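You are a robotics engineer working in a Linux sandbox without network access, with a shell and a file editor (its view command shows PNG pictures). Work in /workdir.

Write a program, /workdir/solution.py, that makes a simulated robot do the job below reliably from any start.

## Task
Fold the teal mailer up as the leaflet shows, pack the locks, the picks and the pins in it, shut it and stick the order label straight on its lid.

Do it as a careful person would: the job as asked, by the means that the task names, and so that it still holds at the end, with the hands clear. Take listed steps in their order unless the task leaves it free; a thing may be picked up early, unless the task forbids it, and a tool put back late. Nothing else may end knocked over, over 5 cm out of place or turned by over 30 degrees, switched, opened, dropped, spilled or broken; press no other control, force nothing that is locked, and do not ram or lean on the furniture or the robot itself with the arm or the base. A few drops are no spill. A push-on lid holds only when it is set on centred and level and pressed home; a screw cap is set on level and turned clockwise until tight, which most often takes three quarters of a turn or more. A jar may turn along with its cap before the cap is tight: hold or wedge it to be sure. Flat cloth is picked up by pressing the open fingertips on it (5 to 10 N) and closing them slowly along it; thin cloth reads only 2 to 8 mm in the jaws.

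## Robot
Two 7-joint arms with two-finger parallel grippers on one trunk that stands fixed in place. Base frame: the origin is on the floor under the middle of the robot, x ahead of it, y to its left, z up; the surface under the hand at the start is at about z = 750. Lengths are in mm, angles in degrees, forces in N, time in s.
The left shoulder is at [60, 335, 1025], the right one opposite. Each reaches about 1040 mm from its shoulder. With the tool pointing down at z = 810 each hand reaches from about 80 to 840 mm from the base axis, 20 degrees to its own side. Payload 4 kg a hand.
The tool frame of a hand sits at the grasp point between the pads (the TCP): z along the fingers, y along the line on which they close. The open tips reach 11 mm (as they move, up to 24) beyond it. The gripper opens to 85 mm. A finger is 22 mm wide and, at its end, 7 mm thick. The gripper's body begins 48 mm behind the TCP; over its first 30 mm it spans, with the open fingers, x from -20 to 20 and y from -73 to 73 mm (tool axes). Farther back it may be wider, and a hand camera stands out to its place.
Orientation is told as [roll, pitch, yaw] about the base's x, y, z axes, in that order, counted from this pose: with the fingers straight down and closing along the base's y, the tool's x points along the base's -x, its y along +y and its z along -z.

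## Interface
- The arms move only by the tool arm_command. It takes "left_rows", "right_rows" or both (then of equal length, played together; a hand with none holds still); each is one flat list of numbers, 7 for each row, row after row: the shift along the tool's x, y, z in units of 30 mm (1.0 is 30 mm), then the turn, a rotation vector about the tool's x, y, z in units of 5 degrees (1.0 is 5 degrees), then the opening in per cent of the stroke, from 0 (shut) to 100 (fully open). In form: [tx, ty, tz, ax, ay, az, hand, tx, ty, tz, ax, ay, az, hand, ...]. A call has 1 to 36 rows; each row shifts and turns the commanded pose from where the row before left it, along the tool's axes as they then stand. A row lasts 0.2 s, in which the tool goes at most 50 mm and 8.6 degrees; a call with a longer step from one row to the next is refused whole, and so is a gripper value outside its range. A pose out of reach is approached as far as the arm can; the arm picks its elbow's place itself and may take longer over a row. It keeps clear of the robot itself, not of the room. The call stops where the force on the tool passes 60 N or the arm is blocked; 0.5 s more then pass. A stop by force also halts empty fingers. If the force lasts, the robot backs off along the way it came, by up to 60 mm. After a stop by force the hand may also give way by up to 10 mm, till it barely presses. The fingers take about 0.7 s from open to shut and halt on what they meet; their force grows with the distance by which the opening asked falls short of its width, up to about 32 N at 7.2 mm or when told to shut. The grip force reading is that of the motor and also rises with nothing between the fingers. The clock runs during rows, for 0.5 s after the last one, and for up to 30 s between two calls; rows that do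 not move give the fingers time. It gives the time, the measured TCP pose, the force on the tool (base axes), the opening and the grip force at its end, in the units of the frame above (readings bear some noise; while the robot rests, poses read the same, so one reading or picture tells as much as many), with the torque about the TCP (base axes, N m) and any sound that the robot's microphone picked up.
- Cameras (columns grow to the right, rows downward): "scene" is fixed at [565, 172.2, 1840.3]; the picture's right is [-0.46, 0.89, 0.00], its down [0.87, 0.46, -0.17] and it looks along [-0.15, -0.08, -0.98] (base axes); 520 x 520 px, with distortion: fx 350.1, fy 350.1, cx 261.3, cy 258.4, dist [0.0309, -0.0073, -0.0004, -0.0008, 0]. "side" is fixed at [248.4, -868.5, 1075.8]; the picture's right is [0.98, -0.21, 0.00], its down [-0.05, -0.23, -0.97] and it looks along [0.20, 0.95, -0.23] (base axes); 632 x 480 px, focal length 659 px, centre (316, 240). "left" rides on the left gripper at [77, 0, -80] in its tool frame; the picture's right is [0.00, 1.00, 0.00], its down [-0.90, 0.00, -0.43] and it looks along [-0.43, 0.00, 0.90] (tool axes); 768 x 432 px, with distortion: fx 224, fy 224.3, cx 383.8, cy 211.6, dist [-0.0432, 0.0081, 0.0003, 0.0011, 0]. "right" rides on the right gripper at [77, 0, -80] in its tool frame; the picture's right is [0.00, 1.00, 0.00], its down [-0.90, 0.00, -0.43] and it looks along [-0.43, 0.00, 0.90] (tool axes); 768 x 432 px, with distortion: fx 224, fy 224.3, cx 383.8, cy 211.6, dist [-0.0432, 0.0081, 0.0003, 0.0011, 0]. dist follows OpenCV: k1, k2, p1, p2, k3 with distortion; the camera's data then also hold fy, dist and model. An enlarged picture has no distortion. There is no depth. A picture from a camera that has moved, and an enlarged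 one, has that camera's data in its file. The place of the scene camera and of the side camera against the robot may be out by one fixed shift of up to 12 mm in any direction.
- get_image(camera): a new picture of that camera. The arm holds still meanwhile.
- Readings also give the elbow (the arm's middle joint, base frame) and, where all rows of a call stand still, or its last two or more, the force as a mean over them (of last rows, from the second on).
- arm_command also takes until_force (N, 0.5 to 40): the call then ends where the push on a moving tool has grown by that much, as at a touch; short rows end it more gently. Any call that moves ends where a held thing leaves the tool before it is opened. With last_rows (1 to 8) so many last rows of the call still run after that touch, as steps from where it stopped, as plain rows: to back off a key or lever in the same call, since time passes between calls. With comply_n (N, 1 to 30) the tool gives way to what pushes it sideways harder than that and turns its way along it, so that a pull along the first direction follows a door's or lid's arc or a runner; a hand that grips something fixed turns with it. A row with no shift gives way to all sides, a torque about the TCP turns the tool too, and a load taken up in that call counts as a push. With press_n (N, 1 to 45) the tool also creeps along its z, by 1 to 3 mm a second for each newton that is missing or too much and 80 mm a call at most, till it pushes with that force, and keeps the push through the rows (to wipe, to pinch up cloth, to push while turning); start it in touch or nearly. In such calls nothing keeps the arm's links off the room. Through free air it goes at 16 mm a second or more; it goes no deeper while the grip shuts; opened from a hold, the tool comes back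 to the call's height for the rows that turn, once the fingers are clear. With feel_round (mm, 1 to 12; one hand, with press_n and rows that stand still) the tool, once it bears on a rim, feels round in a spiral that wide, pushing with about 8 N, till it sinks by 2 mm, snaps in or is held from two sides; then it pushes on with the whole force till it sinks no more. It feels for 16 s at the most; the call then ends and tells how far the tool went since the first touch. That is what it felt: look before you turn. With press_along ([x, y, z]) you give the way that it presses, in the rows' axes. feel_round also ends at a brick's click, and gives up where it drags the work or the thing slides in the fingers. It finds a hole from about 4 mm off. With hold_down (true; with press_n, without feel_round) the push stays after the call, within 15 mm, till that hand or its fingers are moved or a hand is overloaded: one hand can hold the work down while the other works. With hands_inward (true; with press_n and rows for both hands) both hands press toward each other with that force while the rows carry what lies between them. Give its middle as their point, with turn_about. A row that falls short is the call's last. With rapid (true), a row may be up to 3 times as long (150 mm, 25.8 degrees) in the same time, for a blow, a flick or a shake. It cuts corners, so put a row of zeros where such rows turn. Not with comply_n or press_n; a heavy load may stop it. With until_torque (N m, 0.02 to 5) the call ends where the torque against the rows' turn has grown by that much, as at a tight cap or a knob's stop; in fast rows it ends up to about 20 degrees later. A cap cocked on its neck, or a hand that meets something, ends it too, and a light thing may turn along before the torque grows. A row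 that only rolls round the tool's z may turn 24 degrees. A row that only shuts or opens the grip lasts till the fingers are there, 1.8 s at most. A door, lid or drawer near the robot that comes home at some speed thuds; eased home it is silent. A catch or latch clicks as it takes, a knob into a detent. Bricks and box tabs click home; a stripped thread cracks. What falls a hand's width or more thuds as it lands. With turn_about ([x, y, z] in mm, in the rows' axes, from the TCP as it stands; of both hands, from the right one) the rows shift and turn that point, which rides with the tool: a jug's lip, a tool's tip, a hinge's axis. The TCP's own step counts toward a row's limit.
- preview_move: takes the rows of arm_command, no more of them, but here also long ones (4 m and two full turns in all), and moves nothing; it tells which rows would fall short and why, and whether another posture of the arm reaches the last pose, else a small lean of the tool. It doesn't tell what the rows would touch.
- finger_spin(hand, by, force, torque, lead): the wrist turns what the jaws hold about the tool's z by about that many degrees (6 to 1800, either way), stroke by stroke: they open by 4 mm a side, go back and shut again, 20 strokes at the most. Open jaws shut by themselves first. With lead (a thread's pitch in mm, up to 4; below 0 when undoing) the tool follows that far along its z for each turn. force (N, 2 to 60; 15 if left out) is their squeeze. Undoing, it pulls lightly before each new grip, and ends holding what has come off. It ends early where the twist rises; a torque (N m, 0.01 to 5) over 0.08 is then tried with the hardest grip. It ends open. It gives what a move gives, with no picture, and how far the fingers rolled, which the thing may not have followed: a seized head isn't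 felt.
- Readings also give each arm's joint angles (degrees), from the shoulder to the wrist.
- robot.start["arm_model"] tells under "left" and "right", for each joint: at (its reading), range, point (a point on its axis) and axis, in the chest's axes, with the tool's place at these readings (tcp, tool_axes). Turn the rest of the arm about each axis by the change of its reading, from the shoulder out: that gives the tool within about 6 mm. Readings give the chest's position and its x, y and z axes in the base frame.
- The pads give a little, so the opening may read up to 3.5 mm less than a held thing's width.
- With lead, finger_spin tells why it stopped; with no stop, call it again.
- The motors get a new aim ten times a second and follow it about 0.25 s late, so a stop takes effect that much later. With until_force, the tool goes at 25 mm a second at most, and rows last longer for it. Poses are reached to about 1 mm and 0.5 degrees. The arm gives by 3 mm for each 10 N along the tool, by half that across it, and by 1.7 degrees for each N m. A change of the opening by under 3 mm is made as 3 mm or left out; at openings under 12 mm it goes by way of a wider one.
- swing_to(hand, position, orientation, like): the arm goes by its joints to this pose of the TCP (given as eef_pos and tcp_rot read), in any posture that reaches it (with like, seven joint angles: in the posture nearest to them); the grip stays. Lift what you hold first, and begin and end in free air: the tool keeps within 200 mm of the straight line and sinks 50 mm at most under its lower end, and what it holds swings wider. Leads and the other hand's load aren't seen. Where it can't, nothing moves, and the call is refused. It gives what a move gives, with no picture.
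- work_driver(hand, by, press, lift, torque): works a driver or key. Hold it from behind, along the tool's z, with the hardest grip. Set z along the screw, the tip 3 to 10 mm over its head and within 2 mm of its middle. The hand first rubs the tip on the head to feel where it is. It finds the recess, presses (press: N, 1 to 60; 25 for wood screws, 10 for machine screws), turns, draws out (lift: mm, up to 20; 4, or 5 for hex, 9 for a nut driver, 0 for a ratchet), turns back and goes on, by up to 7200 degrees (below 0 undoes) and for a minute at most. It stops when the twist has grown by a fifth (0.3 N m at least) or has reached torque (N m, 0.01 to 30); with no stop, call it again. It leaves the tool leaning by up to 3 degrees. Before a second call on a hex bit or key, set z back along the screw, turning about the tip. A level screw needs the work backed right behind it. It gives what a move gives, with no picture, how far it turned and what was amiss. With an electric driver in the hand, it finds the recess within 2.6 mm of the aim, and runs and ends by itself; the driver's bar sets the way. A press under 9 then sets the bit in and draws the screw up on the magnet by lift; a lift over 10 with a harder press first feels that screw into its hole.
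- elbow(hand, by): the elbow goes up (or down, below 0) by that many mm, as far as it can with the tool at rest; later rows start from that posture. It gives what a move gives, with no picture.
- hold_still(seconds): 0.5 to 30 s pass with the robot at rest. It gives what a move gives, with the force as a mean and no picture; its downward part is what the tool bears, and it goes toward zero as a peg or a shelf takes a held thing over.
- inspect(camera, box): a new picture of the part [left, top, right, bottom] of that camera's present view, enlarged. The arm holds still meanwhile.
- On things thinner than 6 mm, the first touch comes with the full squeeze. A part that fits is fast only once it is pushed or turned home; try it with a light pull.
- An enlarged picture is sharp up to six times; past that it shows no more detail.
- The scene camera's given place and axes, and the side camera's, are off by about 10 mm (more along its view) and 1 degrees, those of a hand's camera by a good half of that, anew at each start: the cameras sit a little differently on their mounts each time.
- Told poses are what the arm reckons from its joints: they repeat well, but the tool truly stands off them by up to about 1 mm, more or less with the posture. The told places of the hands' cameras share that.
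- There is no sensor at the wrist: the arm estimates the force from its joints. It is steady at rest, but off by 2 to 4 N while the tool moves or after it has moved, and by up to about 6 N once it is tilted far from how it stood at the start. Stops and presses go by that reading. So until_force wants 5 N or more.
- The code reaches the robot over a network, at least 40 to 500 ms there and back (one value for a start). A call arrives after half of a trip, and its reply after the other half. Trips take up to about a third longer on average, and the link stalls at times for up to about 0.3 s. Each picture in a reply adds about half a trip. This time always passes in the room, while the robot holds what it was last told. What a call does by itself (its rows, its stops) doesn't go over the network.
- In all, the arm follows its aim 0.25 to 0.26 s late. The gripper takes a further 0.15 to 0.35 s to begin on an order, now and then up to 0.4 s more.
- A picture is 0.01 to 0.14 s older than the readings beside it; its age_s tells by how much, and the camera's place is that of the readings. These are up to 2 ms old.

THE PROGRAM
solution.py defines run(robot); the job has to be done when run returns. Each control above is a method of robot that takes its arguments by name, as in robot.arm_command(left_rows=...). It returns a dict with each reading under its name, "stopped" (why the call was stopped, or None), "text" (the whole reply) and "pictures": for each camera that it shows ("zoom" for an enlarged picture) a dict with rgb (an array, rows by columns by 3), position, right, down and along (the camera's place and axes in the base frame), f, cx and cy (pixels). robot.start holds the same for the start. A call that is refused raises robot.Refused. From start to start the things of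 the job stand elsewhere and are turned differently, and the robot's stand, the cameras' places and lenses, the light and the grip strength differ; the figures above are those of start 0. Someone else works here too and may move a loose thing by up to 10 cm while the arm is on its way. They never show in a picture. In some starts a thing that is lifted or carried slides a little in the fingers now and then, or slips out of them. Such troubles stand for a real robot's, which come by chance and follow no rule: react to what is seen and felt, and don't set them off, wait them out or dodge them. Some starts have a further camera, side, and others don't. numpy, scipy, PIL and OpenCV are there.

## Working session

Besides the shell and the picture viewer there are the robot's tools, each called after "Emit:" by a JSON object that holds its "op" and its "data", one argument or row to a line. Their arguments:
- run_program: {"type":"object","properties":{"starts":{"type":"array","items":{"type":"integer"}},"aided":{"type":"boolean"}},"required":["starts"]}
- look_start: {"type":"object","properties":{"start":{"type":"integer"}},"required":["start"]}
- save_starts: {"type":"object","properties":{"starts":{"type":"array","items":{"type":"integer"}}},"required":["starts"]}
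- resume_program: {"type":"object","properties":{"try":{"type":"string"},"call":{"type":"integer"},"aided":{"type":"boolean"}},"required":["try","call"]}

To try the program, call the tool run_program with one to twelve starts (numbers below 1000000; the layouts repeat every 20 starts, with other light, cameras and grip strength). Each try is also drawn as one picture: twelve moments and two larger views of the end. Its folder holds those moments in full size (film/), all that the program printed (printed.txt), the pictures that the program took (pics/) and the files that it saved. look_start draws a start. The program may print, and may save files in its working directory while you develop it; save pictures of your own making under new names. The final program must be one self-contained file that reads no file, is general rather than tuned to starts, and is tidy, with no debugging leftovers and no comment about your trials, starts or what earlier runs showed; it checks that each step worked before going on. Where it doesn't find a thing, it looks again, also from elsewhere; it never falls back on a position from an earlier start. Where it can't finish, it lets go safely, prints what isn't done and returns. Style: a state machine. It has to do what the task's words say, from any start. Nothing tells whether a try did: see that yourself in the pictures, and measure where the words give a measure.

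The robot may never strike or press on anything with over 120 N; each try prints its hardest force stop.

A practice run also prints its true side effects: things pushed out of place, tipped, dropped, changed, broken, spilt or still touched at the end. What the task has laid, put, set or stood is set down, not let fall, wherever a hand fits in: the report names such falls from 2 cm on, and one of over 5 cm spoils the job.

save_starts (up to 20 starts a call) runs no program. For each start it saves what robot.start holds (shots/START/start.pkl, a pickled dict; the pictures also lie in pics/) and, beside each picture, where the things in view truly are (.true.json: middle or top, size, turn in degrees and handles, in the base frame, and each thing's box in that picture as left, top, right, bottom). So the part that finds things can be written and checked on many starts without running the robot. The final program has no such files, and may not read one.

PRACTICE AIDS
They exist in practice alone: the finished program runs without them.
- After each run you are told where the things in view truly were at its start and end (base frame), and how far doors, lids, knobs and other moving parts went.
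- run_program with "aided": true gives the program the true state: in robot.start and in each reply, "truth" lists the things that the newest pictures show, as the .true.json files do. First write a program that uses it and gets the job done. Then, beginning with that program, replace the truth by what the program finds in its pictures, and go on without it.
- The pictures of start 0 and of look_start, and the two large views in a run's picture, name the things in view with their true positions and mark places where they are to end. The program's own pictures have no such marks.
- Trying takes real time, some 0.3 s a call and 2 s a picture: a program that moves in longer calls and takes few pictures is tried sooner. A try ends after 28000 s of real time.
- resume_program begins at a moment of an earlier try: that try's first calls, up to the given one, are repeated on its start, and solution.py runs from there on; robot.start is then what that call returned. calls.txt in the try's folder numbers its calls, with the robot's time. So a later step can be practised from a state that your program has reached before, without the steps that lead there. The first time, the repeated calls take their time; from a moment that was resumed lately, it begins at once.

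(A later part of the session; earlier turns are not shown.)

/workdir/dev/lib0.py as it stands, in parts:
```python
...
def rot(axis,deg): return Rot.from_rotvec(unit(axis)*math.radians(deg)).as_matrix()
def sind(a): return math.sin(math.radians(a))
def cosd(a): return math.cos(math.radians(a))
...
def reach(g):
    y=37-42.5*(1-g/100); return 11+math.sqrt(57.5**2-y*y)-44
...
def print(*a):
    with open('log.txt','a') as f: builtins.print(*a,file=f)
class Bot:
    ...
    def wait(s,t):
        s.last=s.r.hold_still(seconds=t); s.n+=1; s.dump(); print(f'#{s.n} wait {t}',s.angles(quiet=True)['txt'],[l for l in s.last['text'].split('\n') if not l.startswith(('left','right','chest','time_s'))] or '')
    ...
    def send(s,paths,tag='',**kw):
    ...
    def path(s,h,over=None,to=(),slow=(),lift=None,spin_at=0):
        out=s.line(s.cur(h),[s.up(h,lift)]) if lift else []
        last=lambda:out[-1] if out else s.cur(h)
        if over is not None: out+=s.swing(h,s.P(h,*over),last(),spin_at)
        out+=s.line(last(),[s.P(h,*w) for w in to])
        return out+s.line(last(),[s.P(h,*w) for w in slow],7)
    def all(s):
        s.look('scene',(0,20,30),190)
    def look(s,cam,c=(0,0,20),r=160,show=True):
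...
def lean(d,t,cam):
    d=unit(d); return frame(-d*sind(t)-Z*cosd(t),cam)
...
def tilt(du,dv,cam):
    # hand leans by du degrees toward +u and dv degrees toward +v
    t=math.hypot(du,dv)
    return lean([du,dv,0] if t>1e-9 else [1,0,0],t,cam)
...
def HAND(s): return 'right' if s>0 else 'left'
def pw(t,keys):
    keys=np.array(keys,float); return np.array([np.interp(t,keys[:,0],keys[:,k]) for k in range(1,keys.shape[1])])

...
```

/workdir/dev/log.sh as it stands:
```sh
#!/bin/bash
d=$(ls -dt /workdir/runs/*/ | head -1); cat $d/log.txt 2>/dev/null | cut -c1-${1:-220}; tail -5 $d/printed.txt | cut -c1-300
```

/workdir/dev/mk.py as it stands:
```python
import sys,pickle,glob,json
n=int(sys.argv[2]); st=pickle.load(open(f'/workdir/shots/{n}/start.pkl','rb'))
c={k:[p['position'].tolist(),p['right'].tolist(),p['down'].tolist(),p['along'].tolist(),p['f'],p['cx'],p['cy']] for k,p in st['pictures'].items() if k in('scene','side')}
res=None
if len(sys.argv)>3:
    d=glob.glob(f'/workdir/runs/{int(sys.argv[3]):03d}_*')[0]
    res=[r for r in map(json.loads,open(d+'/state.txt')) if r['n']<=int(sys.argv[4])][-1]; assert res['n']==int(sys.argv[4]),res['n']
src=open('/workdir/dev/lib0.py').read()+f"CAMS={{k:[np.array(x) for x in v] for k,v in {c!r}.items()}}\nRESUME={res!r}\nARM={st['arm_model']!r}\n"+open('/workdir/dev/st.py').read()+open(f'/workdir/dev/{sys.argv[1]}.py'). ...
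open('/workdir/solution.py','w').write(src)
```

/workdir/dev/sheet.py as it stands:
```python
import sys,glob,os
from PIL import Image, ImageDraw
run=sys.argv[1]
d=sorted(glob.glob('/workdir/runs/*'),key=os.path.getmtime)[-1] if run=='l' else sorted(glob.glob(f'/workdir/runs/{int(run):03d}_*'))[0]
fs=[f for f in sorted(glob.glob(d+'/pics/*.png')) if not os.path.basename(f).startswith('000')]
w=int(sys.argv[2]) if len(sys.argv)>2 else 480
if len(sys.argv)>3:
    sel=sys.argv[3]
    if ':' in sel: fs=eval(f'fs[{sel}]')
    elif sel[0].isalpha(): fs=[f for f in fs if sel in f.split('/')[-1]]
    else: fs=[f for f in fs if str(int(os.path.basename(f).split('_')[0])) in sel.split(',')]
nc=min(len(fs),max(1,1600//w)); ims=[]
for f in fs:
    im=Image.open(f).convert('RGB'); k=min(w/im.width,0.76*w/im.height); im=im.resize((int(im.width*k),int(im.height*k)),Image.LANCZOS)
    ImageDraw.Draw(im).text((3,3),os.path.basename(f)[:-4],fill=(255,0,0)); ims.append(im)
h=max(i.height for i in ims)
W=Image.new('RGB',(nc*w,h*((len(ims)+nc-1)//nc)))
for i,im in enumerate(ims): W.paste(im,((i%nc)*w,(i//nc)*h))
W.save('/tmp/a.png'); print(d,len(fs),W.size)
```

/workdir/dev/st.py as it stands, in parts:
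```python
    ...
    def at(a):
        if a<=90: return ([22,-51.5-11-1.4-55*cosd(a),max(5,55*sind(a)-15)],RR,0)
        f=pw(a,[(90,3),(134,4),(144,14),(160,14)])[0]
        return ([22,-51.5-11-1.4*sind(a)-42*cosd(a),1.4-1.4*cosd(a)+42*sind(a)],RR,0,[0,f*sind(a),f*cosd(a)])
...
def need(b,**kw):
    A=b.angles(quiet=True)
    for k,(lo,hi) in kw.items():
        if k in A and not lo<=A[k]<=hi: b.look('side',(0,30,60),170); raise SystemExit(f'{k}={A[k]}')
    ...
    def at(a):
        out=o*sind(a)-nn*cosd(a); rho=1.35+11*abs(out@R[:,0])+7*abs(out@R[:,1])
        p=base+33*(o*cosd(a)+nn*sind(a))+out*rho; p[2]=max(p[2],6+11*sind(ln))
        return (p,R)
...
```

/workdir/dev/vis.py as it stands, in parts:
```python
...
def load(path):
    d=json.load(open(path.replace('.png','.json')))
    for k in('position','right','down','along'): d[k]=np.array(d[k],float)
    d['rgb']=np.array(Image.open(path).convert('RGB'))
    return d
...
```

View /tmp/a.png

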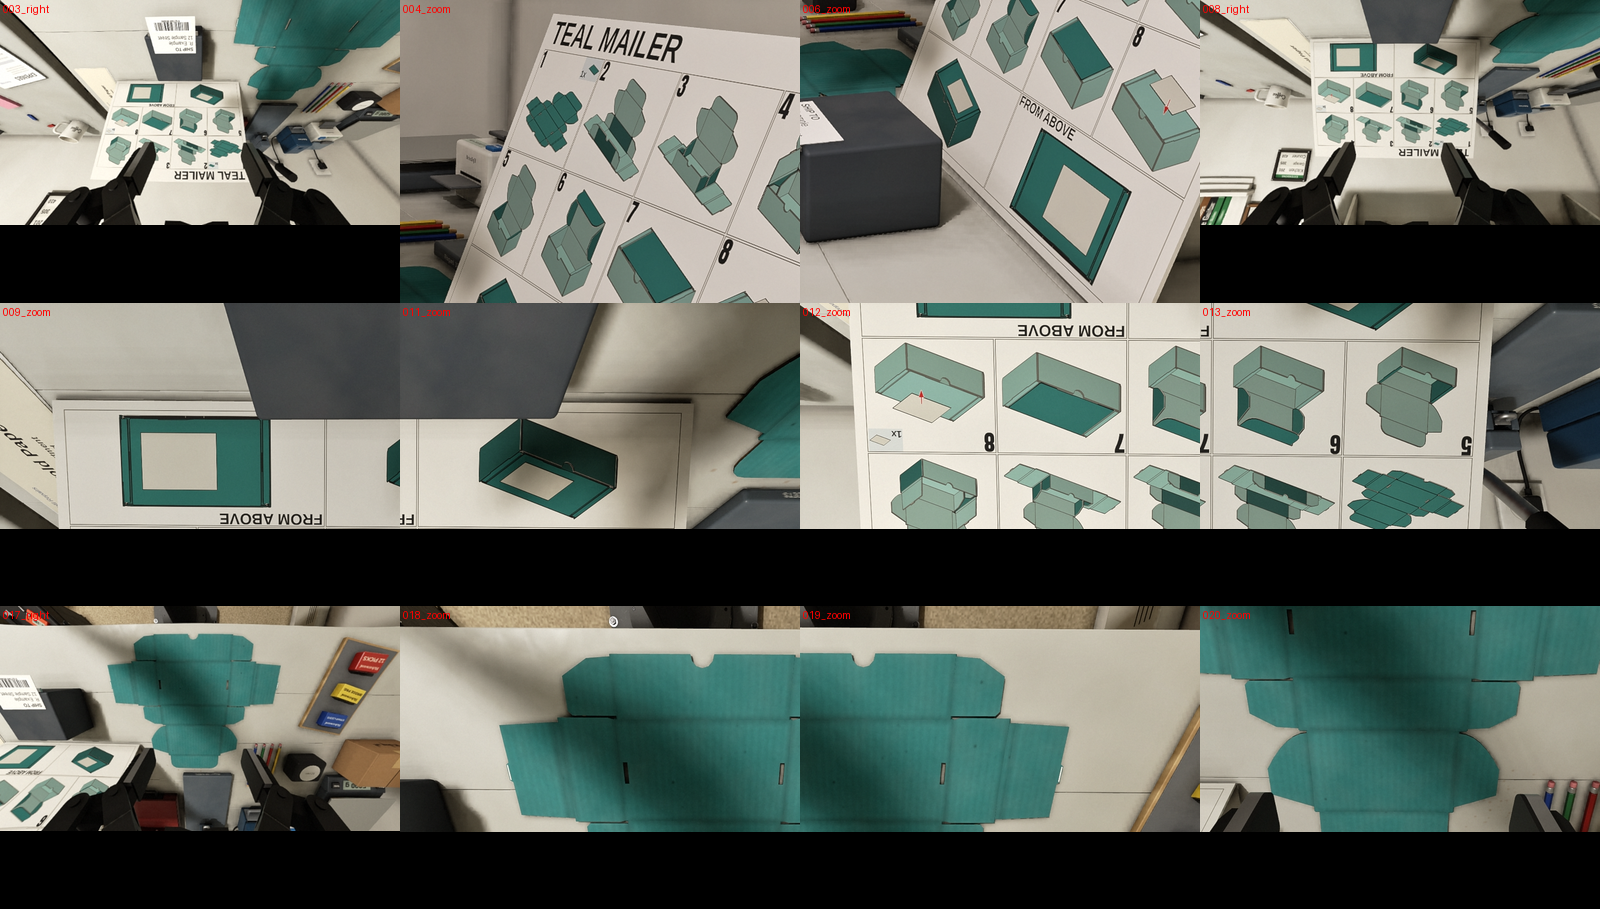

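```bash
cd /workdir; python3 -c "
import pickle
L=pickle.load(open('dev/layouts.pkl','rb'))
x=L[0] if isinstance(L,(list,dict)) else None
import pprint
for k in x:
    n=k if isinstance(k,str) else k['name']
    if any(w in n for w in ('locks','picks','pins','label','inside')): print(x[k] if isinstance(k,str) else k)
"
cat >> dev/st.py <<'EOF'
def unpinch(b,s,V=-12):
    h=HAND(s); R=tilt(0,0,[0,1,0]); u=85.3*s
    b.go(h,([u,V,28],R,0),*[([u,V,28],R,45)]*4,([u,V,90],R,45),([u+100*s,V-30,170],R,45),tag='unpinch')
def pack(b,name,c,yaw,w,u,ln):
    h='left'; c=b.B.T@(np.array(c,float)-b.o); a=b.B.T@np.array([cosd(yaw),sind(yaw),0])
    away=b.B.T@(b.o+b.B@c-[60,335,0]); a=a if a[:2]@away[:2]>0 else -a
    R=lean(-a,15,a); tip=c+[0,0,-2]+a*2; g=(w+18)/.85; gs=(w-2)/.85
    b.send({h:b.path(h,(tip+Z*110,R,g),[(tip+Z*20,R,g)],[(tip,R,g)],lift=120)},tag='reach')
    hold=lambda t,R:(t+R[:,2]*(reach(gs)-reach(w/.85)),R,gs)
    b.go(h,*[hold(tip,R)]*3,tag='grip'); print(b.last['left_opening'],b.last['left_finger_force'])
    Q=rot([0,1,0],ln); Rp=Q@lean([0,-1,0],15,[0,1,0]); t=np.array([u,0,2.7+1+8*cosd(ln)+w/2*abs(sind(ln))])+Q@[0,2,-2]
    b.send({h:b.path(h,hold(t+[0,-15,110],Rp),[hold(t+[0,0,60],Rp),hold(t+Z*12,Rp)],[hold(t,Rp)],lift=125)},tag='place')
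    go=(w+6)/.85
    b.go(h,*[(t,Rp,go)]*3,(t-Rp[:,2]*25,Rp,go),(t-Rp[:,2]*25+[0,-10,90],Rp,go),step=20,tag='off')
EOF
cat > dev/e7.py <<'EOF'
def run(robot):
    b=Bot(robot)
    unpinch(b,1)
    pack(b,'locks',[470,456,767],-99,36,-46,18)
    pack(b,'picks',[333,484,767],-97,38,46,-18)
    pack(b,'pins',[401,470,767],-106,32,0,0)
    b.look('left')
    b.all()
EOF
python3 dev/mk.py e7 0 37 107
```

```text
{'name': 'locks', 'centre': [470.0, 456.0, 767.0], 'size': [58.0, 36.0, 16.0], 'yaw': -99.0, 'tilt': 0, 'foot_top_z': [759.0, 775.0], 'box': [347, 323, 371, 344]}
{'name': 'teal mailer inside', 'top': [391.0, 94.0, 753.0], 'size': [132.0, 76.0], 'yaw': -90.0}
{'name': 'picks', 'centre': [333.0, 484.0, 767.0], 'size': [56.0, 38.0, 16.0], 'yaw': -97.0, 'tilt': 0, 'foot_top_z': [759.0, 775.0], 'box': [375, 287, 398, 308]}
{'name': 'pins', 'centre': [401.0, 470.0, 767.0], 'size': [60.0, 32.0, 16.0], 'yaw': -106.0, 'tilt': 0, 'foot_top_z': [759.0, 775.0], 'box': [361, 304, 384, 326]}
{'name': 'order label', 'centre': [396.0, -253.0, 825.0], 'size': [90.0, 66.0, 0.0], 'yaw': -89.0, 'tilt': 0, 'foot_top_z': [825.0, 826.0], 'box': [145, 184, 182, 216]}
{'name': 'label cassette', 'centre': [620.0, 420.0, 774.0], 'size': [86.0, 72.0, 48.0], 'yaw': -90.0, 'tilt': 0, 'foot_top_z': [750.0, 798.0], 'box': [308, 356, 345, 392]}
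```

Emit:
{"op": "resume_program", "data": {
  "try": "037_start0",
  "call": 107,
  "aided": true
}}

```text
start 0: the program ran to its end; ended at 330 s after 15 calls; force stops 0; side effects: none; picture: runs/038_start0/film.png
truly, at the start (base frame, mm): teal mailer middle [387.0, 94.0, 751.0], turned -90.0 degrees; locks middle [470.0, 456.0, 767.0], turned -99.0 degrees; teal mailer inside top [391.0, 94.0, 753.0], turned -90.0 degrees; picks middle [333.0, 484.0, 767.0], turned -97.0 degrees; pins middle [401.0, 470.0, 767.0], turned -106.0 degrees; order label middle [396.0, -253.0, 825.0], turned -89.0 degrees; goods board middle [401.0, 470.0, 754.0], turned -102.0 degrees; teal mailer right outer wall middle [387.0, -22.0, 751.0], turned to -0.0 degrees (shut 90.0, open 0.0); parcel middle [592.0, 620.0, 785.0], turned -90.0 degrees; teal mailer right front ear middle [310.0, -13.0, 751.0], turned to -0.0 degrees (shut 90.0, open 0.0); teal mailer right wall top middle [387.0, -53.0, 751.0], turned to -0.0 degrees (shut 90.0, open 0.0); teal mailer front wall middle [308.0, 94.0, 751.0], turned to 0.0 degrees (shut 90.0, open 0.0); teal mailer right back ear middle [465.0, -13.0, 751.0], turned to 0.0 degrees (shut 90.0, open 0.0); teal mailer back wall middle [466.0, 94.0, 751.0], turned to -0.0 degrees (shut 90.0, open 0.0); teal mailer right inner wall middle [387.0, -83.0, 751.0], turned to -0.0 degrees (shut 90.0, open 0.0); label cassette middle [620.0, 420.0, 774.0], turned -90.0 degrees
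truly, at the end (base frame, mm): teal mailer middle [381.0, 93.0, 751.0], turned -90.0 degrees; locks middle [382.0, 143.0, 761.0], turned 176.0 degrees; teal mailer inside top [385.0, 93.0, 753.0], turned -90.0 degrees; picks middle [382.0, 42.0, 761.0], turned -176.0 degrees; pins middle [380.0, 93.0, 761.0], turned 180.0 degrees; order label middle [396.0, -253.0, 825.0], turned -89.0 degrees; teal mailer lid middle [458.0, 93.0, 850.0], turned to -28.4 degrees (shut 90.0, open 0.0); teal mailer front wall middle [329.0, 94.0, 779.0], turned to 89.2 degrees (shut 90.0, open 0.0); teal mailer right wall top middle [381.0, 8.0, 807.0], turned to 88.1 degrees (shut 90.0, open 0.0); teal mailer left wall top middle [381.0, 179.0, 806.0], turned to 91.9 degrees (shut 90.0, open 0.0); teal mailer tuck flap middle [494.0, 93.0, 914.0], turned to -0.0 degrees (shut 90.0, open 0.0); teal mailer back wall middle [433.0, 93.0, 779.0], turned to 89.1 degrees (shut 90.0, open 0.0); teal mailer right inner wall middle [381.0, 12.0, 780.0], turned to 91.1 degrees (shut 90.0, open 0.0); teal mailer left inner wall middle [381.0, 175.0, 780.0], turned to 87.3 degrees (shut 90.0, open 0.0); teal mailer right lid wing middle [458.0, -3.0, 850.0], turned to -1.0 degrees (shut 90.0, open 0.0); teal mailer left lid wing middle [458.0, 190.0, 851.0], turned to 0.3 degrees (shut 90.0, open 0.0)
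truly, parts that move: teal mailer right outer wall turns from 90 (shut) to 0 (open) degrees: -0 at the start, -0 to 90.1 on the way, 89.5 at the end; teal mailer right front ear turns from 90 (shut) to 0 (open) degrees: -0 at the start, -0 to -0 on the way, -0 at the end; teal mailer right wall top turns from 90 (shut) to 0 (open) degrees: -0 at the start, -0 to 89.4 on the way, 88.1 at the end; teal mailer front wall turns from 90 (shut) to 0 (open) degrees: 0 at the start, 0 to 89.2 on the way, 89.2 at the end; teal mailer right back ear turns from 90 (shut) to 0 (open) degrees: 0 at the start, 0 to 89.6 on the way, 89.4 at the end; teal mailer back wall turns from 90 (shut) to 0 (open) degrees: -0 at the start, -0 to 89.1 on the way, 89.1 at the end; teal mailer right inner wall turns from 90 (shut) to 0 (open) degrees: -0 at the start, -0 to 91.3 on the way, 91.1 at the end; teal mailer right lid wing turns from 90 (shut) to 0 (open) degrees: -1 at the start, -1 to -1 on the way, -1 at the end
```

```bash
cd /workdir; dev/log.sh; python3 dev/sheet.py l 780
```

```text
#108 unpinch r[186 -42 171] | Lback_ear=89 Lfront_ear=89 Linner=87 Louter=90 Lwall_top=92 back=89 box(0,0,1) -0deg front=89 lid=-28
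#109 reach l[-365 90 14] | Rback_ear=89 Rinner=91 Rlid_wing=-1 Router=90 Rwall_top=88
#110 grip l[-365 90 14] op36.0 | 
36.0 5.7
#111 place l[-47 2 13] F(3 -1 0) op36.0 | 
#112 off l[-39 -14 128] | 
#113 reach l[-393 -48 15] | 
#114 grip l[-393 -47 15] op38.0 | 
38.0 17.8
#115 place l[46 2 15] op38.0 | 
#116 off l[39 -15 129] | 
#117 reach l[-378 21 15] | 
#118 grip l[-379 21 15] op32.0 | 
32.0 4.3
#119 place l[-1 2 9] op32.0 | 
#120 off l[-1 -15 124] | 
/workdir/runs/038_start0 2 (1560, 592)
```

View /tmp/a.png

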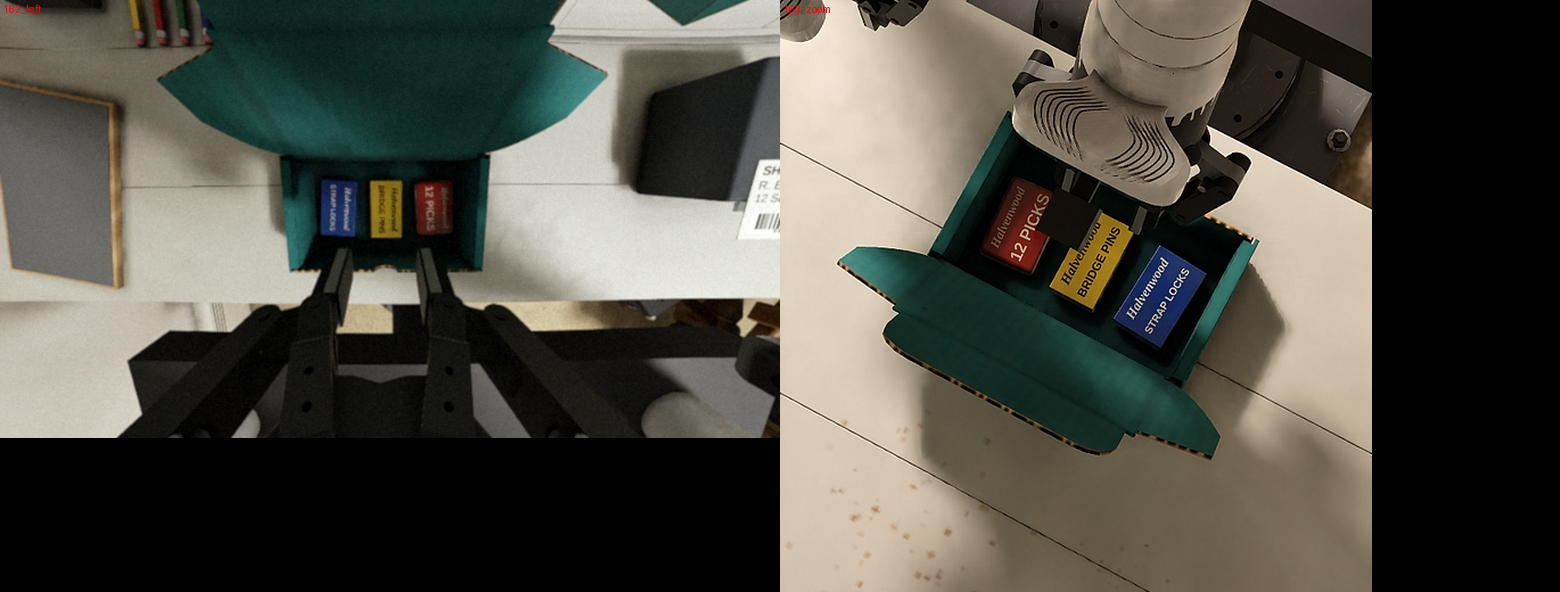

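```bash
cd /workdir; cat >> dev/st.py <<'EOF'
HINGE=np.array([0,52.5,56.8])
def onlid(k,u,n,l,R,g=0,push=None,out=0):
    Q=rot([1,0,0],-k); return (HINGE+Q@[u,-n,l]-(Q@R)[:,2]*out,Q@R,g,push)
def SIDE(s): return tilt(55*s,0,[-s,0,0])
DIE=[(-16,30,50),(0,28,50),(14,25,50),(25,16,50),(28,0,50),(24,-14,42),(16,-24,32),(10,-28,22)]
def tuck(b):
    G=SIDE(-1); f=lambda k,g=0,push=None,out=0:onlid(k,-60,0,28,G,g,push,out)
    R=tilt(0,0,[1,0,0]); at=lambda n,d,op:onlid(0,10,n-op/2,100+d,R,op/.85)
    b.send({'left':b.path('left',f(28,100,None,110),[f(28,100,None,0)],lift=120)})
    b.go('left',f(28,50),f(28,20),*[f(28)]*3,f(28,0,[0,0,-10]),f(14,0,[0,0,-10]),f(0,0,[0,0,-10]),tag='lid')
    b.send({'right':b.path('right',at(-20,80,50),[at(*DIE[0])],lift=230)})
    b.go('right',*[at(*k) for k in DIE],step=10,tag='die')
    b.go('right',*[onlid(0,10,1.3,72,R)]*4,tag='pinch'); b.look('side',(0,50,130),100); b.wait(3)
    b.go('right',at(10,-28,22),at(16,-24,32),at(24,-14,42),at(28,0,50),at(25,40,50),step=15,tag='off')
def wing(b,s,k=0):
    h=HAND(s); R=SIDE(s); at=lambda n,d,op:onlid(k,s*(77.5+d+4),n-op/2,46+max(d,0)*.3,R,op/.85)
    if s>0: b.send({h:b.path(h,None,[b.__class__ and onlid(0,120,-5,140,tilt(0,0,[1,0,0]),59)])}); b.send({h:b.path(h,at(-20,90,50),[at(*DIE[0])])})
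    else: b.go(h,onlid(0,-60,0,28,R,0),*[onlid(0,-60,0,28,R,25)]*3,onlid(0,-150,0,70,R,25),at(-20,70,50),at(*DIE[0]))
    b.go(h,*[at(*k) for k in DIE],step=10,tag='die')
    b.go(h,*[onlid(k,s*53,1.3,46,R)]*4,onlid(k,s*53,1.3,46,R,0,[0,0,-10]),tag='pinch')
def unwing(b,s,k=0):
    h=HAND(s); R=SIDE(s); at=lambda n,d,op:onlid(k,s*(77.5+d+4),n-op/2,46+max(d,0)*.5,R,op/.85)
    b.go(h,onlid(k,s*53,1.3,46,R),at(10,-28,18),at(10,-28,18),at(14,-15,22),at(18,0,26),at(18,20,26),at(18,70,26),step=15,tag='off')
def vee(beta,front,l=58,push=None):
    back=l*cosd(beta)-1.35*sind(beta); op=front-back
    return ([-20,HINGE[1]-(front+back)/2,HINGE[2]+l*sind(beta)+1.35*cosd(beta)],tilt(0,0,[-1,0,0]),op/.85,push)
EOF
cat > dev/e7.py <<'EOF'
def run(robot):
    b=Bot(robot)
    tuck(b); b.look('side',(0,50,110),120)
    wing(b,1); b.all()
    wing(b,-1); b.all(); b.wait(2)
    unwing(b,-1); b.look('side',(0,50,110),120)
EOF
python3 dev/mk.py e7 0 38 120
```

```text
(no output)
```

Emit:
{"op": "resume_program", "data": {
  "try": "038_start0",
  "call": 120,
  "aided": true
}}

```text
start 0: the program ran to its end; ended at 382 s after 21 calls; force stops 0; side effects: order box right dust is still touched; picture: runs/039_start0/film.png
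truly, at the start (base frame, mm): teal mailer middle [387.0, 94.0, 751.0], turned -90.0 degrees; locks middle [470.0, 456.0, 767.0], turned -99.0 degrees; teal mailer inside top [391.0, 94.0, 753.0], turned -90.0 degrees; picks middle [333.0, 484.0, 767.0], turned -97.0 degrees; pins middle [401.0, 470.0, 767.0], turned -106.0 degrees; order label middle [396.0, -253.0, 825.0], turned -89.0 degrees; goods board middle [401.0, 470.0, 754.0], turned -102.0 degrees; teal mailer right outer wall middle [387.0, -22.0, 751.0], turned to -0.0 degrees (shut 90.0, open 0.0); parcel middle [592.0, 620.0, 785.0], turned -90.0 degrees; teal mailer right front ear middle [310.0, -13.0, 751.0], turned to -0.0 degrees (shut 90.0, open 0.0); teal mailer right wall top middle [387.0, -53.0, 751.0], turned to -0.0 degrees (shut 90.0, open 0.0); teal mailer front wall middle [308.0, 94.0, 751.0], turned to 0.0 degrees (shut 90.0, open 0.0); teal mailer right back ear middle [465.0, -13.0, 751.0], turned to 0.0 degrees (shut 90.0, open 0.0); teal mailer back wall middle [466.0, 94.0, 751.0], turned to -0.0 degrees (shut 90.0, open 0.0); teal mailer right inner wall middle [387.0, -83.0, 751.0], turned to -0.0 degrees (shut 90.0, open 0.0); label cassette middle [620.0, 420.0, 774.0], turned -90.0 degrees
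truly, at the end (base frame, mm): teal mailer middle [360.0, 91.0, 751.0], turned -107.0 degrees; locks middle [394.0, 133.0, 761.0], turned 164.0 degrees; teal mailer inside top [364.0, 90.0, 753.0], turned -107.0 degrees; picks middle [367.0, 36.0, 761.0], turned 163.0 degrees; pins middle [379.0, 86.0, 761.0], turned 164.0 degrees; order label middle [396.0, -253.0, 825.0], turned -89.0 degrees; teal mailer lid middle [408.0, 76.0, 856.0], turned to 2.4 degrees (shut 90.0, open 0.0); teal mailer right lid wing middle [379.0, -16.0, 857.0], turned to 2.0 degrees (shut 90.0, open 0.0); teal mailer tuck flap middle [391.0, 82.0, 924.0], turned to 38.9 degrees (shut 90.0, open 0.0); teal mailer back wall middle [410.0, 76.0, 779.0], turned to 89.9 degrees (shut 90.0, open 0.0); teal mailer left lid wing middle [434.0, 170.0, 857.0], turned to 5.5 degrees (shut 90.0, open 0.0); teal mailer right back ear middle [364.0, 1.0, 778.0], turned to 89.4 degrees (shut 90.0, open 0.0); teal mailer right wall top middle [336.0, 9.0, 807.0], turned to 88.1 degrees (shut 90.0, open 0.0); teal mailer right inner wall middle [337.0, 13.0, 780.0], turned to 91.2 degrees (shut 90.0, open 0.0); teal mailer right outer wall middle [335.0, 6.0, 779.0], turned to 89.5 degrees (shut 90.0, open 0.0); teal mailer left wall top middle [385.0, 172.0, 806.0], turned to 91.9 degrees (shut 90.0, open 0.0)
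truly, parts that move: teal mailer right outer wall turns from 90 (shut) to 0 (open) degrees: -0 at the start, -0 to 89.5 on the way, 89.5 at the end; teal mailer right front ear turns from 90 (shut) to 0 (open) degrees: -0 at the start, -0 to 89.4 on the way, 89.4 at the end; teal mailer right wall top turns from 90 (shut) to 0 (open) degrees: -0 at the start, -0 to 89.4 on the way, 88.1 at the end; teal mailer front wall turns from 90 (shut) to 0 (open) degrees: 0 at the start, 0 to 89.4 on the way, 89.4 at the end; teal mailer right back ear turns from 90 (shut) to 0 (open) degrees: 0 at the start, 0 to 89.4 on the way, 89.4 at the end; teal mailer back wall turns from 90 (shut) to 0 (open) degrees: -0 at the start, -0 to 89.9 on the way, 89.9 at the end; teal mailer right inner wall turns from 90 (shut) to 0 (open) degrees: -0 at the start, -0 to 91.2 on the way, 91.2 at the end; teal mailer left wall top turns from 90 (shut) to 0 (open) degrees: 91.9 at the start, 91.9 to 91.9 on the way, 91.9 at the end
```

```bash
cd /workdir; dev/log.sh; python3 dev/sheet.py l 520
```

```text
#121  l[-60 65 82] F(-0 2 4) | Lback_ear=89 Lfront_ear=89 Linner=87 Llid_wing=-6 Louter=90 Lwall_top=92 Rlid_wing=-1 back=90 box(16,-13,1) -3deg lid=-37
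#122 lid l[-60 52 87] d7 F(0 2 16) op3.2 | Llid_wing=2 box(16,-12,10) -3deg tilt 9 lid=9
#123  r[9 94 187] | lid=10
#124 die r[8 53 135] d7 F(0 -1 11) op28.4 | Llid_wing=-5 box(23,-9,25) 5deg tilt 28 lid=30 tuck_flap=69
#125 pinch r[8 52 135] d7 F(-1 0 9) op28.4 | box(24,-9,26) 6deg tilt 29 lid=31
#127 wait 3 tuck_flap=70 
#128 off r[10 53 198] | Llid_wing=2 box(18,-22,24) -2deg tilt 26 front=89 lid=26 tuck_flap=39
#130  r[120 58 197] | Llid_wing=1 box(18,-22,24) -1deg tilt 26
#131  r[111 93 112] | Llid_wing=0 Rback_ear=89 Rwall_top=88 box(18,-21,24) -1deg tilt 26
#132 die r[53 53 102] F(-3 -1 2) | Llid_wing=17 Rlid_wing=2 box(-6,-39,24) -17deg tilt 27
#133 pinch r[54 50 97] | 
#135  l[-111 93 112] F(2 2 4) | Llid_wing=6 Rinner=91 Rlid_wing=1 box(-6,-31,1) -21deg lid=-1
#136 die l[-53 53 103] F(-1 1 3) | 
#137 pinch l[-53 50 103] d5 F(-0 2 14) op5.2 | Llid_wing=17 Rlid_wing=7 box(2,-21,2) -17deg lid=0
#139 wait 2 Rlid_wing=8 box(3,-21,2) -17deg lid=-1 
#140 off l[-151 48 138] F(4 0 2) | Llid_wing=6 Rlid_wing=2 Router=90 box(2,-21,1) -17deg lid=2
/workdir/runs/039_start0 5 (1560, 790)
```

View /tmp/a.png

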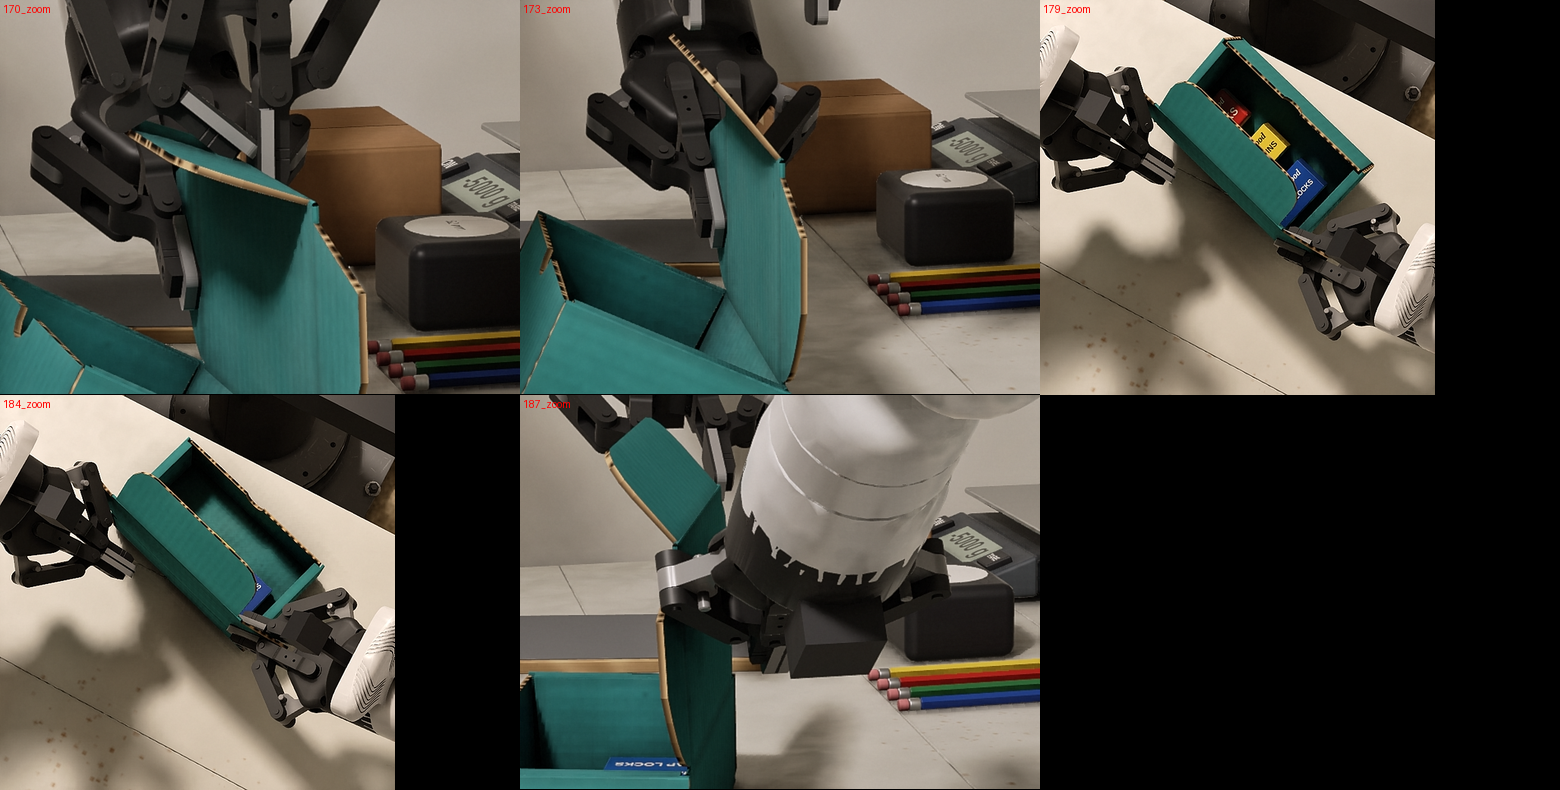

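```bash
cd /workdir; python3 - <<'EOF'
s=open('dev/st.py').read()
s=s[:s.index('def SIDE(s)')]
s+='''
def SIDE(s,a=55): return tilt(a*s,0,[-s,0,0])
def atcp(pose,g): # same TCP as the shut pose
    t,R,_,p=pose; return (t+R[:,2]*(reach(g)-reach(0)),R,g,p)
def takelid(b,k0=28):
    G=SIDE(-1,45); f=lambda k,out=0:onlid(k,-68,0,54,G,0,None,out)
    b.send({'left':b.path('left',atcp(f(k0,90),100),[atcp(f(k0),100)],lift=120)})
    b.go('left',*[f(k0)]*5,f(k0/2),f(0),tag='lid')
def tuck(b,top=145):
    R=tilt(0,0,[0,1,0])
    def at(a):
        n=32*sind(a)+1.4*-cosd(a)+pw(a,[(0,-11),(70,-11),(110,11),(180,11)])[0]
        return onlid(0,25,n,100+32*cosd(a)+1.4*sind(a),R)
    b.send({'right':b.path('right',onlid(0,25,-35,175,R),[onlid(0,25,-30,132,R)],lift=230)})
    b.go('right',*[at(a) for a in np.linspace(0,top,12)],step=12,tag='tuck'); b.look('side',(0,50,130),100); b.wait(2)
    b.go('right',*[at(a) for a in (130,110,90)],onlid(0,25,30,170,R),onlid(0,130,0,170,R),step=20,tag='off')
def wing(b,s,k=0):
    h=HAND(s); R=SIDE(s)
    at=lambda n,d,op:onlid(k,s*(77.5+d+6),n-op/2,46+max(d,0)*.3,R,op/.85)
    if s>0: b.send({h:b.path(h,at(-30,90,0),[at(-25,28,0)])})
    else:
        G=SIDE(-1,45); f=lambda out:onlid(0,-68,0,54,G,0,None,out)
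        b.go(h,*[atcp(f(0),30)]*3,atcp(f(75),30),at(-30,70,0),at(-30,70,0),at(-25,28,0))
    b.go(h,*[at(n,d,0) for n,d in ((-9,28),(5,26),(17,18),(27,6),(33,-6),(33,-18))],step=12,tag='push')
    b.go(h,at(33,-6,0),at(30,30,0),*[at(32,30,48)]*3,step=20,tag='back')
    b.go(h,*[at(*k) for k in ((32,12,48),(30,0,46),(26,-14,42),(17,-24,32),(10,-30,22))],step=10,tag='die')
    b.go(h,*[onlid(k,s*53,1.3,46,R)]*4,tag='pinch')
def unwing(b,s,k=0):
    h=HAND(s); R=SIDE(s); at=lambda n,d,op:onlid(k,s*(77.5+d+6),n-op/2,46+max(d,0)*.5,R,op/.85)
    b.go(h,onlid(k,s*53,1.3,46,R),at(12,-30,20),at(12,-30,20),at(18,-15,28),at(22,0,32),at(22,20,32),at(22,70,32),step=15,tag='off')
def vee(beta,front,l=58,push=None):
    back=l*cosd(beta)-1.35*sind(beta); op=front-back
    return ([-20,HINGE[1]-(front+back)/2,HINGE[2]+l*sind(beta)+1.35*cosd(beta)],tilt(0,0,[-1,0,0]),op/.85,push)
'''
open('dev/st.py','w').write(s)
EOF
cat > dev/e7.py <<'EOF'
def run(robot):
    b=Bot(robot)
    takelid(b); need(b,lid=(-8,8))
    tuck(b); need(b,tuck_flap=(60,110))
    wing(b,1); b.all(); need(b,Rlid_wing=(140,190))
    wing(b,-1); b.all(); b.wait(1)
    unwing(b,-1); b.look('side',(0,50,110),120)
EOF
python3 dev/mk.py e7 0 38 120
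```

```text
(no output)
```

Emit:
{"op": "resume_program", "data": {
  "try": "038_start0",
  "call": 120,
  "aided": true
}}

```text
start 0: the program ran to its end; ended at 383 s after 22 calls; force stops 0; side effects: order box lid is still touched; order box right dust is still touched; picture: runs/040_start0/film.png
truly, at the start (base frame, mm): teal mailer middle [387.0, 94.0, 751.0], turned -90.0 degrees; locks middle [470.0, 456.0, 767.0], turned -99.0 degrees; teal mailer inside top [391.0, 94.0, 753.0], turned -90.0 degrees; picks middle [333.0, 484.0, 767.0], turned -97.0 degrees; pins middle [401.0, 470.0, 767.0], turned -106.0 degrees; order label middle [396.0, -253.0, 825.0], turned -89.0 degrees; goods board middle [401.0, 470.0, 754.0], turned -102.0 degrees; teal mailer right outer wall middle [387.0, -22.0, 751.0], turned to -0.0 degrees (shut 90.0, open 0.0); parcel middle [592.0, 620.0, 785.0], turned -90.0 degrees; teal mailer right front ear middle [310.0, -13.0, 751.0], turned to -0.0 degrees (shut 90.0, open 0.0); teal mailer right wall top middle [387.0, -53.0, 751.0], turned to -0.0 degrees (shut 90.0, open 0.0); teal mailer front wall middle [308.0, 94.0, 751.0], turned to 0.0 degrees (shut 90.0, open 0.0); teal mailer right back ear middle [465.0, -13.0, 751.0], turned to 0.0 degrees (shut 90.0, open 0.0); teal mailer back wall middle [466.0, 94.0, 751.0], turned to -0.0 degrees (shut 90.0, open 0.0); teal mailer right inner wall middle [387.0, -83.0, 751.0], turned to -0.0 degrees (shut 90.0, open 0.0); label cassette middle [620.0, 420.0, 774.0], turned -90.0 degrees
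truly, at the end (base frame, mm): teal mailer middle [384.0, 95.0, 752.0], turned -91.0 degrees; locks middle [380.0, 145.0, 761.0], turned 175.0 degrees; teal mailer inside top [388.0, 95.0, 753.0], turned -91.0 degrees; picks middle [375.0, 43.0, 761.0], turned -178.0 degrees; pins middle [378.0, 94.0, 761.0], turned 179.0 degrees; order label middle [396.0, -253.0, 825.0], turned -89.0 degrees; teal mailer right lid wing middle [431.0, 36.0, 857.0], turned to 172.0 degrees (shut 90.0, open 0.0); teal mailer lid middle [436.0, 93.0, 857.0], turned to -2.5 degrees (shut 90.0, open 0.0); teal mailer right wall top middle [381.0, 9.0, 807.0], turned to 88.1 degrees (shut 90.0, open 0.0); teal mailer tuck flap middle [413.0, 94.0, 911.0], turned to 80.8 degrees (shut 90.0, open 0.0); teal mailer right back ear middle [410.0, 9.0, 777.0], turned to 89.4 degrees (shut 90.0, open 0.0); teal mailer right inner wall middle [382.0, 13.0, 780.0], turned to 91.2 degrees (shut 90.0, open 0.0); teal mailer right outer wall middle [381.0, 6.0, 779.0], turned to 89.5 degrees (shut 90.0, open 0.0); teal mailer left lid wing middle [418.0, 168.0, 858.0], turned to 98.1 degrees (shut 90.0, open 0.0); teal mailer back wall middle [435.0, 93.0, 779.0], turned to 90.8 degrees (shut 90.0, open 0.0); teal mailer left wall top middle [386.0, 180.0, 807.0], turned to 91.9 degrees (shut 90.0, open 0.0)
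truly, parts that move: teal mailer right outer wall turns from 90 (shut) to 0 (open) degrees: -0 at the start, -0 to 89.5 on the way, 89.5 at the end; teal mailer right front ear turns from 90 (shut) to 0 (open) degrees: -0 at the start, -0 to -0 on the way, -0 at the end; teal mailer right wall top turns from 90 (shut) to 0 (open) degrees: -0 at the start, -0 to 88.1 on the way, 88.1 at the end; teal mailer front wall turns from 90 (shut) to 0 (open) degrees: 0 at the start, 0 to 89.4 on the way, 89.4 at the end; teal mailer right back ear turns from 90 (shut) to 0 (open) degrees: 0 at the start, 0 to 89.4 on the way, 89.4 at the end; teal mailer back wall turns from 90 (shut) to 0 (open) degrees: -0 at the start, -0 to 90.8 on the way, 90.8 at the end; teal mailer right inner wall turns from 90 (shut) to 0 (open) degrees: -0 at the start, -0 to 91.2 on the way, 91.2 at the end; teal mailer lid turns from 90 (shut) to 0 (open) degrees: -28.4 at the start, -28.4 to -0.4 on the way, -2.5 at the end
```

```bash
cd /workdir; dev/log.sh; python3 dev/sheet.py l 400
```

```text
#121  l[-77 81 113] | Lback_ear=89 Linner=87 Louter=90 Lwall_top=92 Rlid_wing=-1 Rwall_top=88 back=89 box(0,0,1) -0deg lid=-28
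#122 lid l[-68 53 111] op2.9 | back=90 box(0,2,2) -0deg front=89 lid=0
#123  r[24 83 189] | box(-1,2,2) -0deg lid=-1
#124 tuck r[23 21 134] d3 F(-0 -2 6) | Llid_wing=1 box(-1,0,2) -1deg tuck_flap=141
#126 wait 2  
#127 off r[130 53 227] | Llid_wing=0 box(-1,1,2) -0deg lid=0 tuck_flap=81
#128  r[111 78 111] | Rback_ear=89
#129 push r[65 19 103] | Llid_wing=2 Rinner=91 Rlid_wing=123 Router=90 box(-3,0,2) -1deg lid=-1
#130 back r[113 45 112] | Llid_wing=0 Rlid_wing=62 box(-1,1,2) -0deg
#131 die r[54 54 103] F(1 -3 1) | Llid_wing=-1 Rlid_wing=159 box(0,4,2) 1deg
#132 pinch r[52 51 103] F(-1 -3 2) op7.2 | Llid_wing=0 Rlid_wing=172 box(0,2,2) -0deg
#134  l[-111 77 112] F(-1 1 3) | back=91 box(-1,3,2) -1deg lid=-2
#135 push l[-66 19 103] F(-1 1 3) | Llid_wing=120 box(1,3,2) -0deg
#136 back l[-113 44 112] F(0 1 3) | Llid_wing=60 box(-1,2,2) -1deg
#137 die l[-53 53 103] F(-3 -0 2) | Llid_wing=154 box(-2,4,2) -2deg lid=-3
#138 pinch l[-53 51 104] F(-1 2 3) op6.8 | Llid_wing=172 box(0,1,2) -0deg lid=-2
#140 wait 1  
#141 off l[-154 47 138] | Llid_wing=98 box(-2,3,2) -1deg
/workdir/runs/040_start0 4 (1600, 304)
```

View /tmp/a.png

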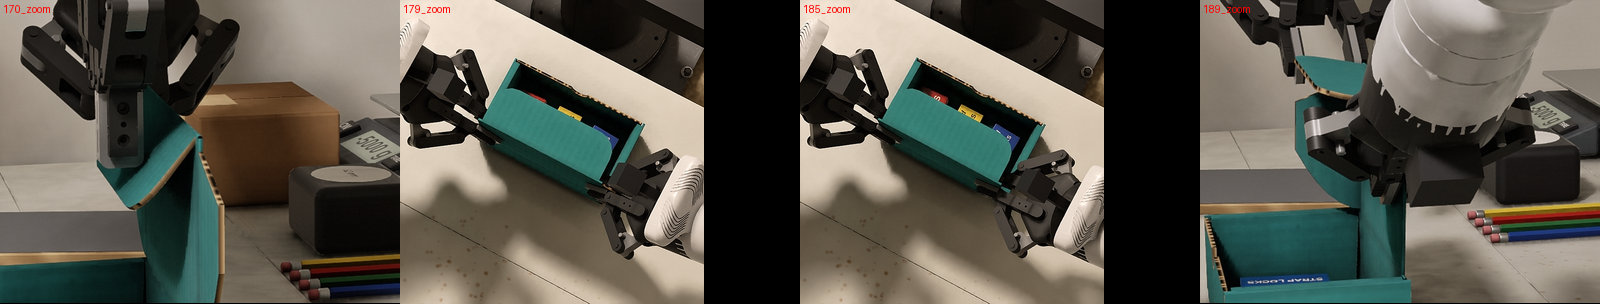

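```bash
cd /workdir; cat > dev/e7.py <<'EOF'
def run(robot):
    b=Bot(robot); R=SIDE(1)
    b.go('right',*[onlid(k,53,1.3,46,R) for k in (-10,-20,-28)],tag='lean')
    t,Q,g,_=vee(62,104); t=np.array(t)+[0,6,0]; g=100
    b.send({'left':b.path('left',(t+Z*90,Q,g),[(t,Q,g)],lift=200)})
    b.go('left',vee(62,106),vee(62,106)); 
    unwing(b,1,-28); b.look('side',(0,0,90),120)
    b.go('left',vee(55,112),vee(45,118),vee(36,122),step=8); b.look('side',(0,0,90),120)
    b.go('left',vee(36,110),vee(35,99),vee(35,89),vee(35,89),step=8); b.look('side',(0,0,90),120)
    b.go('left',vee(28,92),vee(20,97),step=4); b.look('side',(0,0,90),120)
    b.go('left',vee(16,116),vee(8,118),vee(0,118),vee(0,118,push=[0,0,-10]),step=4); b.look('side',(0,0,90),120)
    t,Q,g,_=vee(0,118); b.go('left',(np.array(t)+Z*80,Q,g)); b.wait(3); b.look('side',(0,0,60),120)
EOF
python3 dev/mk.py e7 0 40 141
```

```text
(no output)
```

Emit:
{"op": "resume_program", "data": {
  "try": "040_start0",
  "call": 141,
  "aided": true
}}

```text
start 0: the program ran to its end; ended at 413 s after 16 calls; force stops 0; side effects: none; picture: runs/041_start0/film.png
truly, at the start (base frame, mm): teal mailer middle [387.0, 94.0, 751.0], turned -90.0 degrees; locks middle [470.0, 456.0, 767.0], turned -99.0 degrees; teal mailer inside top [391.0, 94.0, 753.0], turned -90.0 degrees; picks middle [333.0, 484.0, 767.0], turned -97.0 degrees; pins middle [401.0, 470.0, 767.0], turned -106.0 degrees; order label middle [396.0, -253.0, 825.0], turned -89.0 degrees; goods board middle [401.0, 470.0, 754.0], turned -102.0 degrees; teal mailer right outer wall middle [387.0, -22.0, 751.0], turned to -0.0 degrees (shut 90.0, open 0.0); parcel middle [592.0, 620.0, 785.0], turned -90.0 degrees; teal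 mailer right front ear middle [310.0, -13.0, 751.0], turned to -0.0 degrees (shut 90.0, open 0.0); teal mailer right wall top middle [387.0, -53.0, 751.0], turned to -0.0 degrees (shut 90.0, open 0.0); teal mailer front wall middle [308.0, 94.0, 751.0], turned to 0.0 degrees (shut 90.0, open 0.0); teal mailer right back ear middle [465.0, -13.0, 751.0], turned to 0.0 degrees (shut 90.0, open 0.0); teal mailer back wall middle [466.0, 94.0, 751.0], turned to -0.0 degrees (shut 90.0, open 0.0); teal mailer right inner wall middle [387.0, -83.0, 751.0], turned to -0.0 degrees (shut 90.0, open 0.0); label cassette middle [620.0, 420.0, 774.0], turned -90.0 degrees
truly, at the end (base frame, mm): teal mailer middle [366.0, 94.0, 751.0], turned -90.0 degrees; locks middle [360.0, 144.0, 761.0], turned 176.0 degrees; teal mailer inside top [370.0, 94.0, 753.0], turned -90.0 degrees; picks middle [357.0, 41.0, 761.0], turned -176.0 degrees; pins middle [358.0, 92.0, 761.0], turned -180.0 degrees; order label middle [396.0, -253.0, 825.0], turned -89.0 degrees; teal mailer tuck flap middle [335.0, 94.0, 875.0], turned to 80.9 degrees (shut 90.0, open 0.0); teal mailer lid middle [386.0, 94.0, 847.0], turned to 35.7 degrees (shut 90.0, open 0.0); teal mailer left lid wing middle [370.0, 168.0, 835.0], turned to 98.0 degrees (shut 90.0, open 0.0); teal mailer right lid wing middle [371.0, 22.0, 835.0], turned to 103.4 degrees (shut 90.0, open 0.0); teal mailer right wall top middle [366.0, 9.0, 807.0], turned to 88.1 degrees (shut 90.0, open 0.0); teal mailer left wall top middle [366.0, 179.0, 806.0], turned to 91.9 degrees (shut 90.0, open 0.0); teal mailer front wall middle [314.0, 94.0, 779.0], turned to 89.3 degrees (shut 90.0, open 0.0); teal mailer right outer wall middle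 [366.0, 6.0, 779.0], turned to 89.5 degrees (shut 90.0, open 0.0); teal mailer right back ear middle [395.0, 9.0, 777.0], turned to 89.4 degrees (shut 90.0, open 0.0); teal mailer right inner wall middle [366.0, 13.0, 780.0], turned to 91.2 degrees (shut 90.0, open 0.0)
truly, parts that move: teal mailer right outer wall turns from 90 (shut) to 0 (open) degrees: -0 at the start, -0 to 89.5 on the way, 89.5 at the end; teal mailer right front ear turns from 90 (shut) to 0 (open) degrees: -0 at the start, -0 to -0 on the way, -0 at the end; teal mailer right wall top turns from 90 (shut) to 0 (open) degrees: -0 at the start, -0 to 88.1 on the way, 88.1 at the end; teal mailer front wall turns from 90 (shut) to 0 (open) degrees: 0 at the start, 0 to 89.5 on the way, 89.3 at the end; teal mailer right back ear turns from 90 (shut) to 0 (open) degrees: 0 at the start, 0 to 89.4 on the way, 89.4 at the end; teal mailer back wall turns from 90 (shut) to 0 (open) degrees: -0 at the start, -0 to 91.4 on the way, 91.4 at the end; teal mailer right inner wall turns from 90 (shut) to 0 (open) degrees: -0 at the start, -0 to 91.2 on the way, 91.2 at the end; teal mailer lid turns from 90 (shut) to 0 (open) degrees: -28.4 at the start, -28.4 to 80.4 on the way, 35.7 at the end
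```

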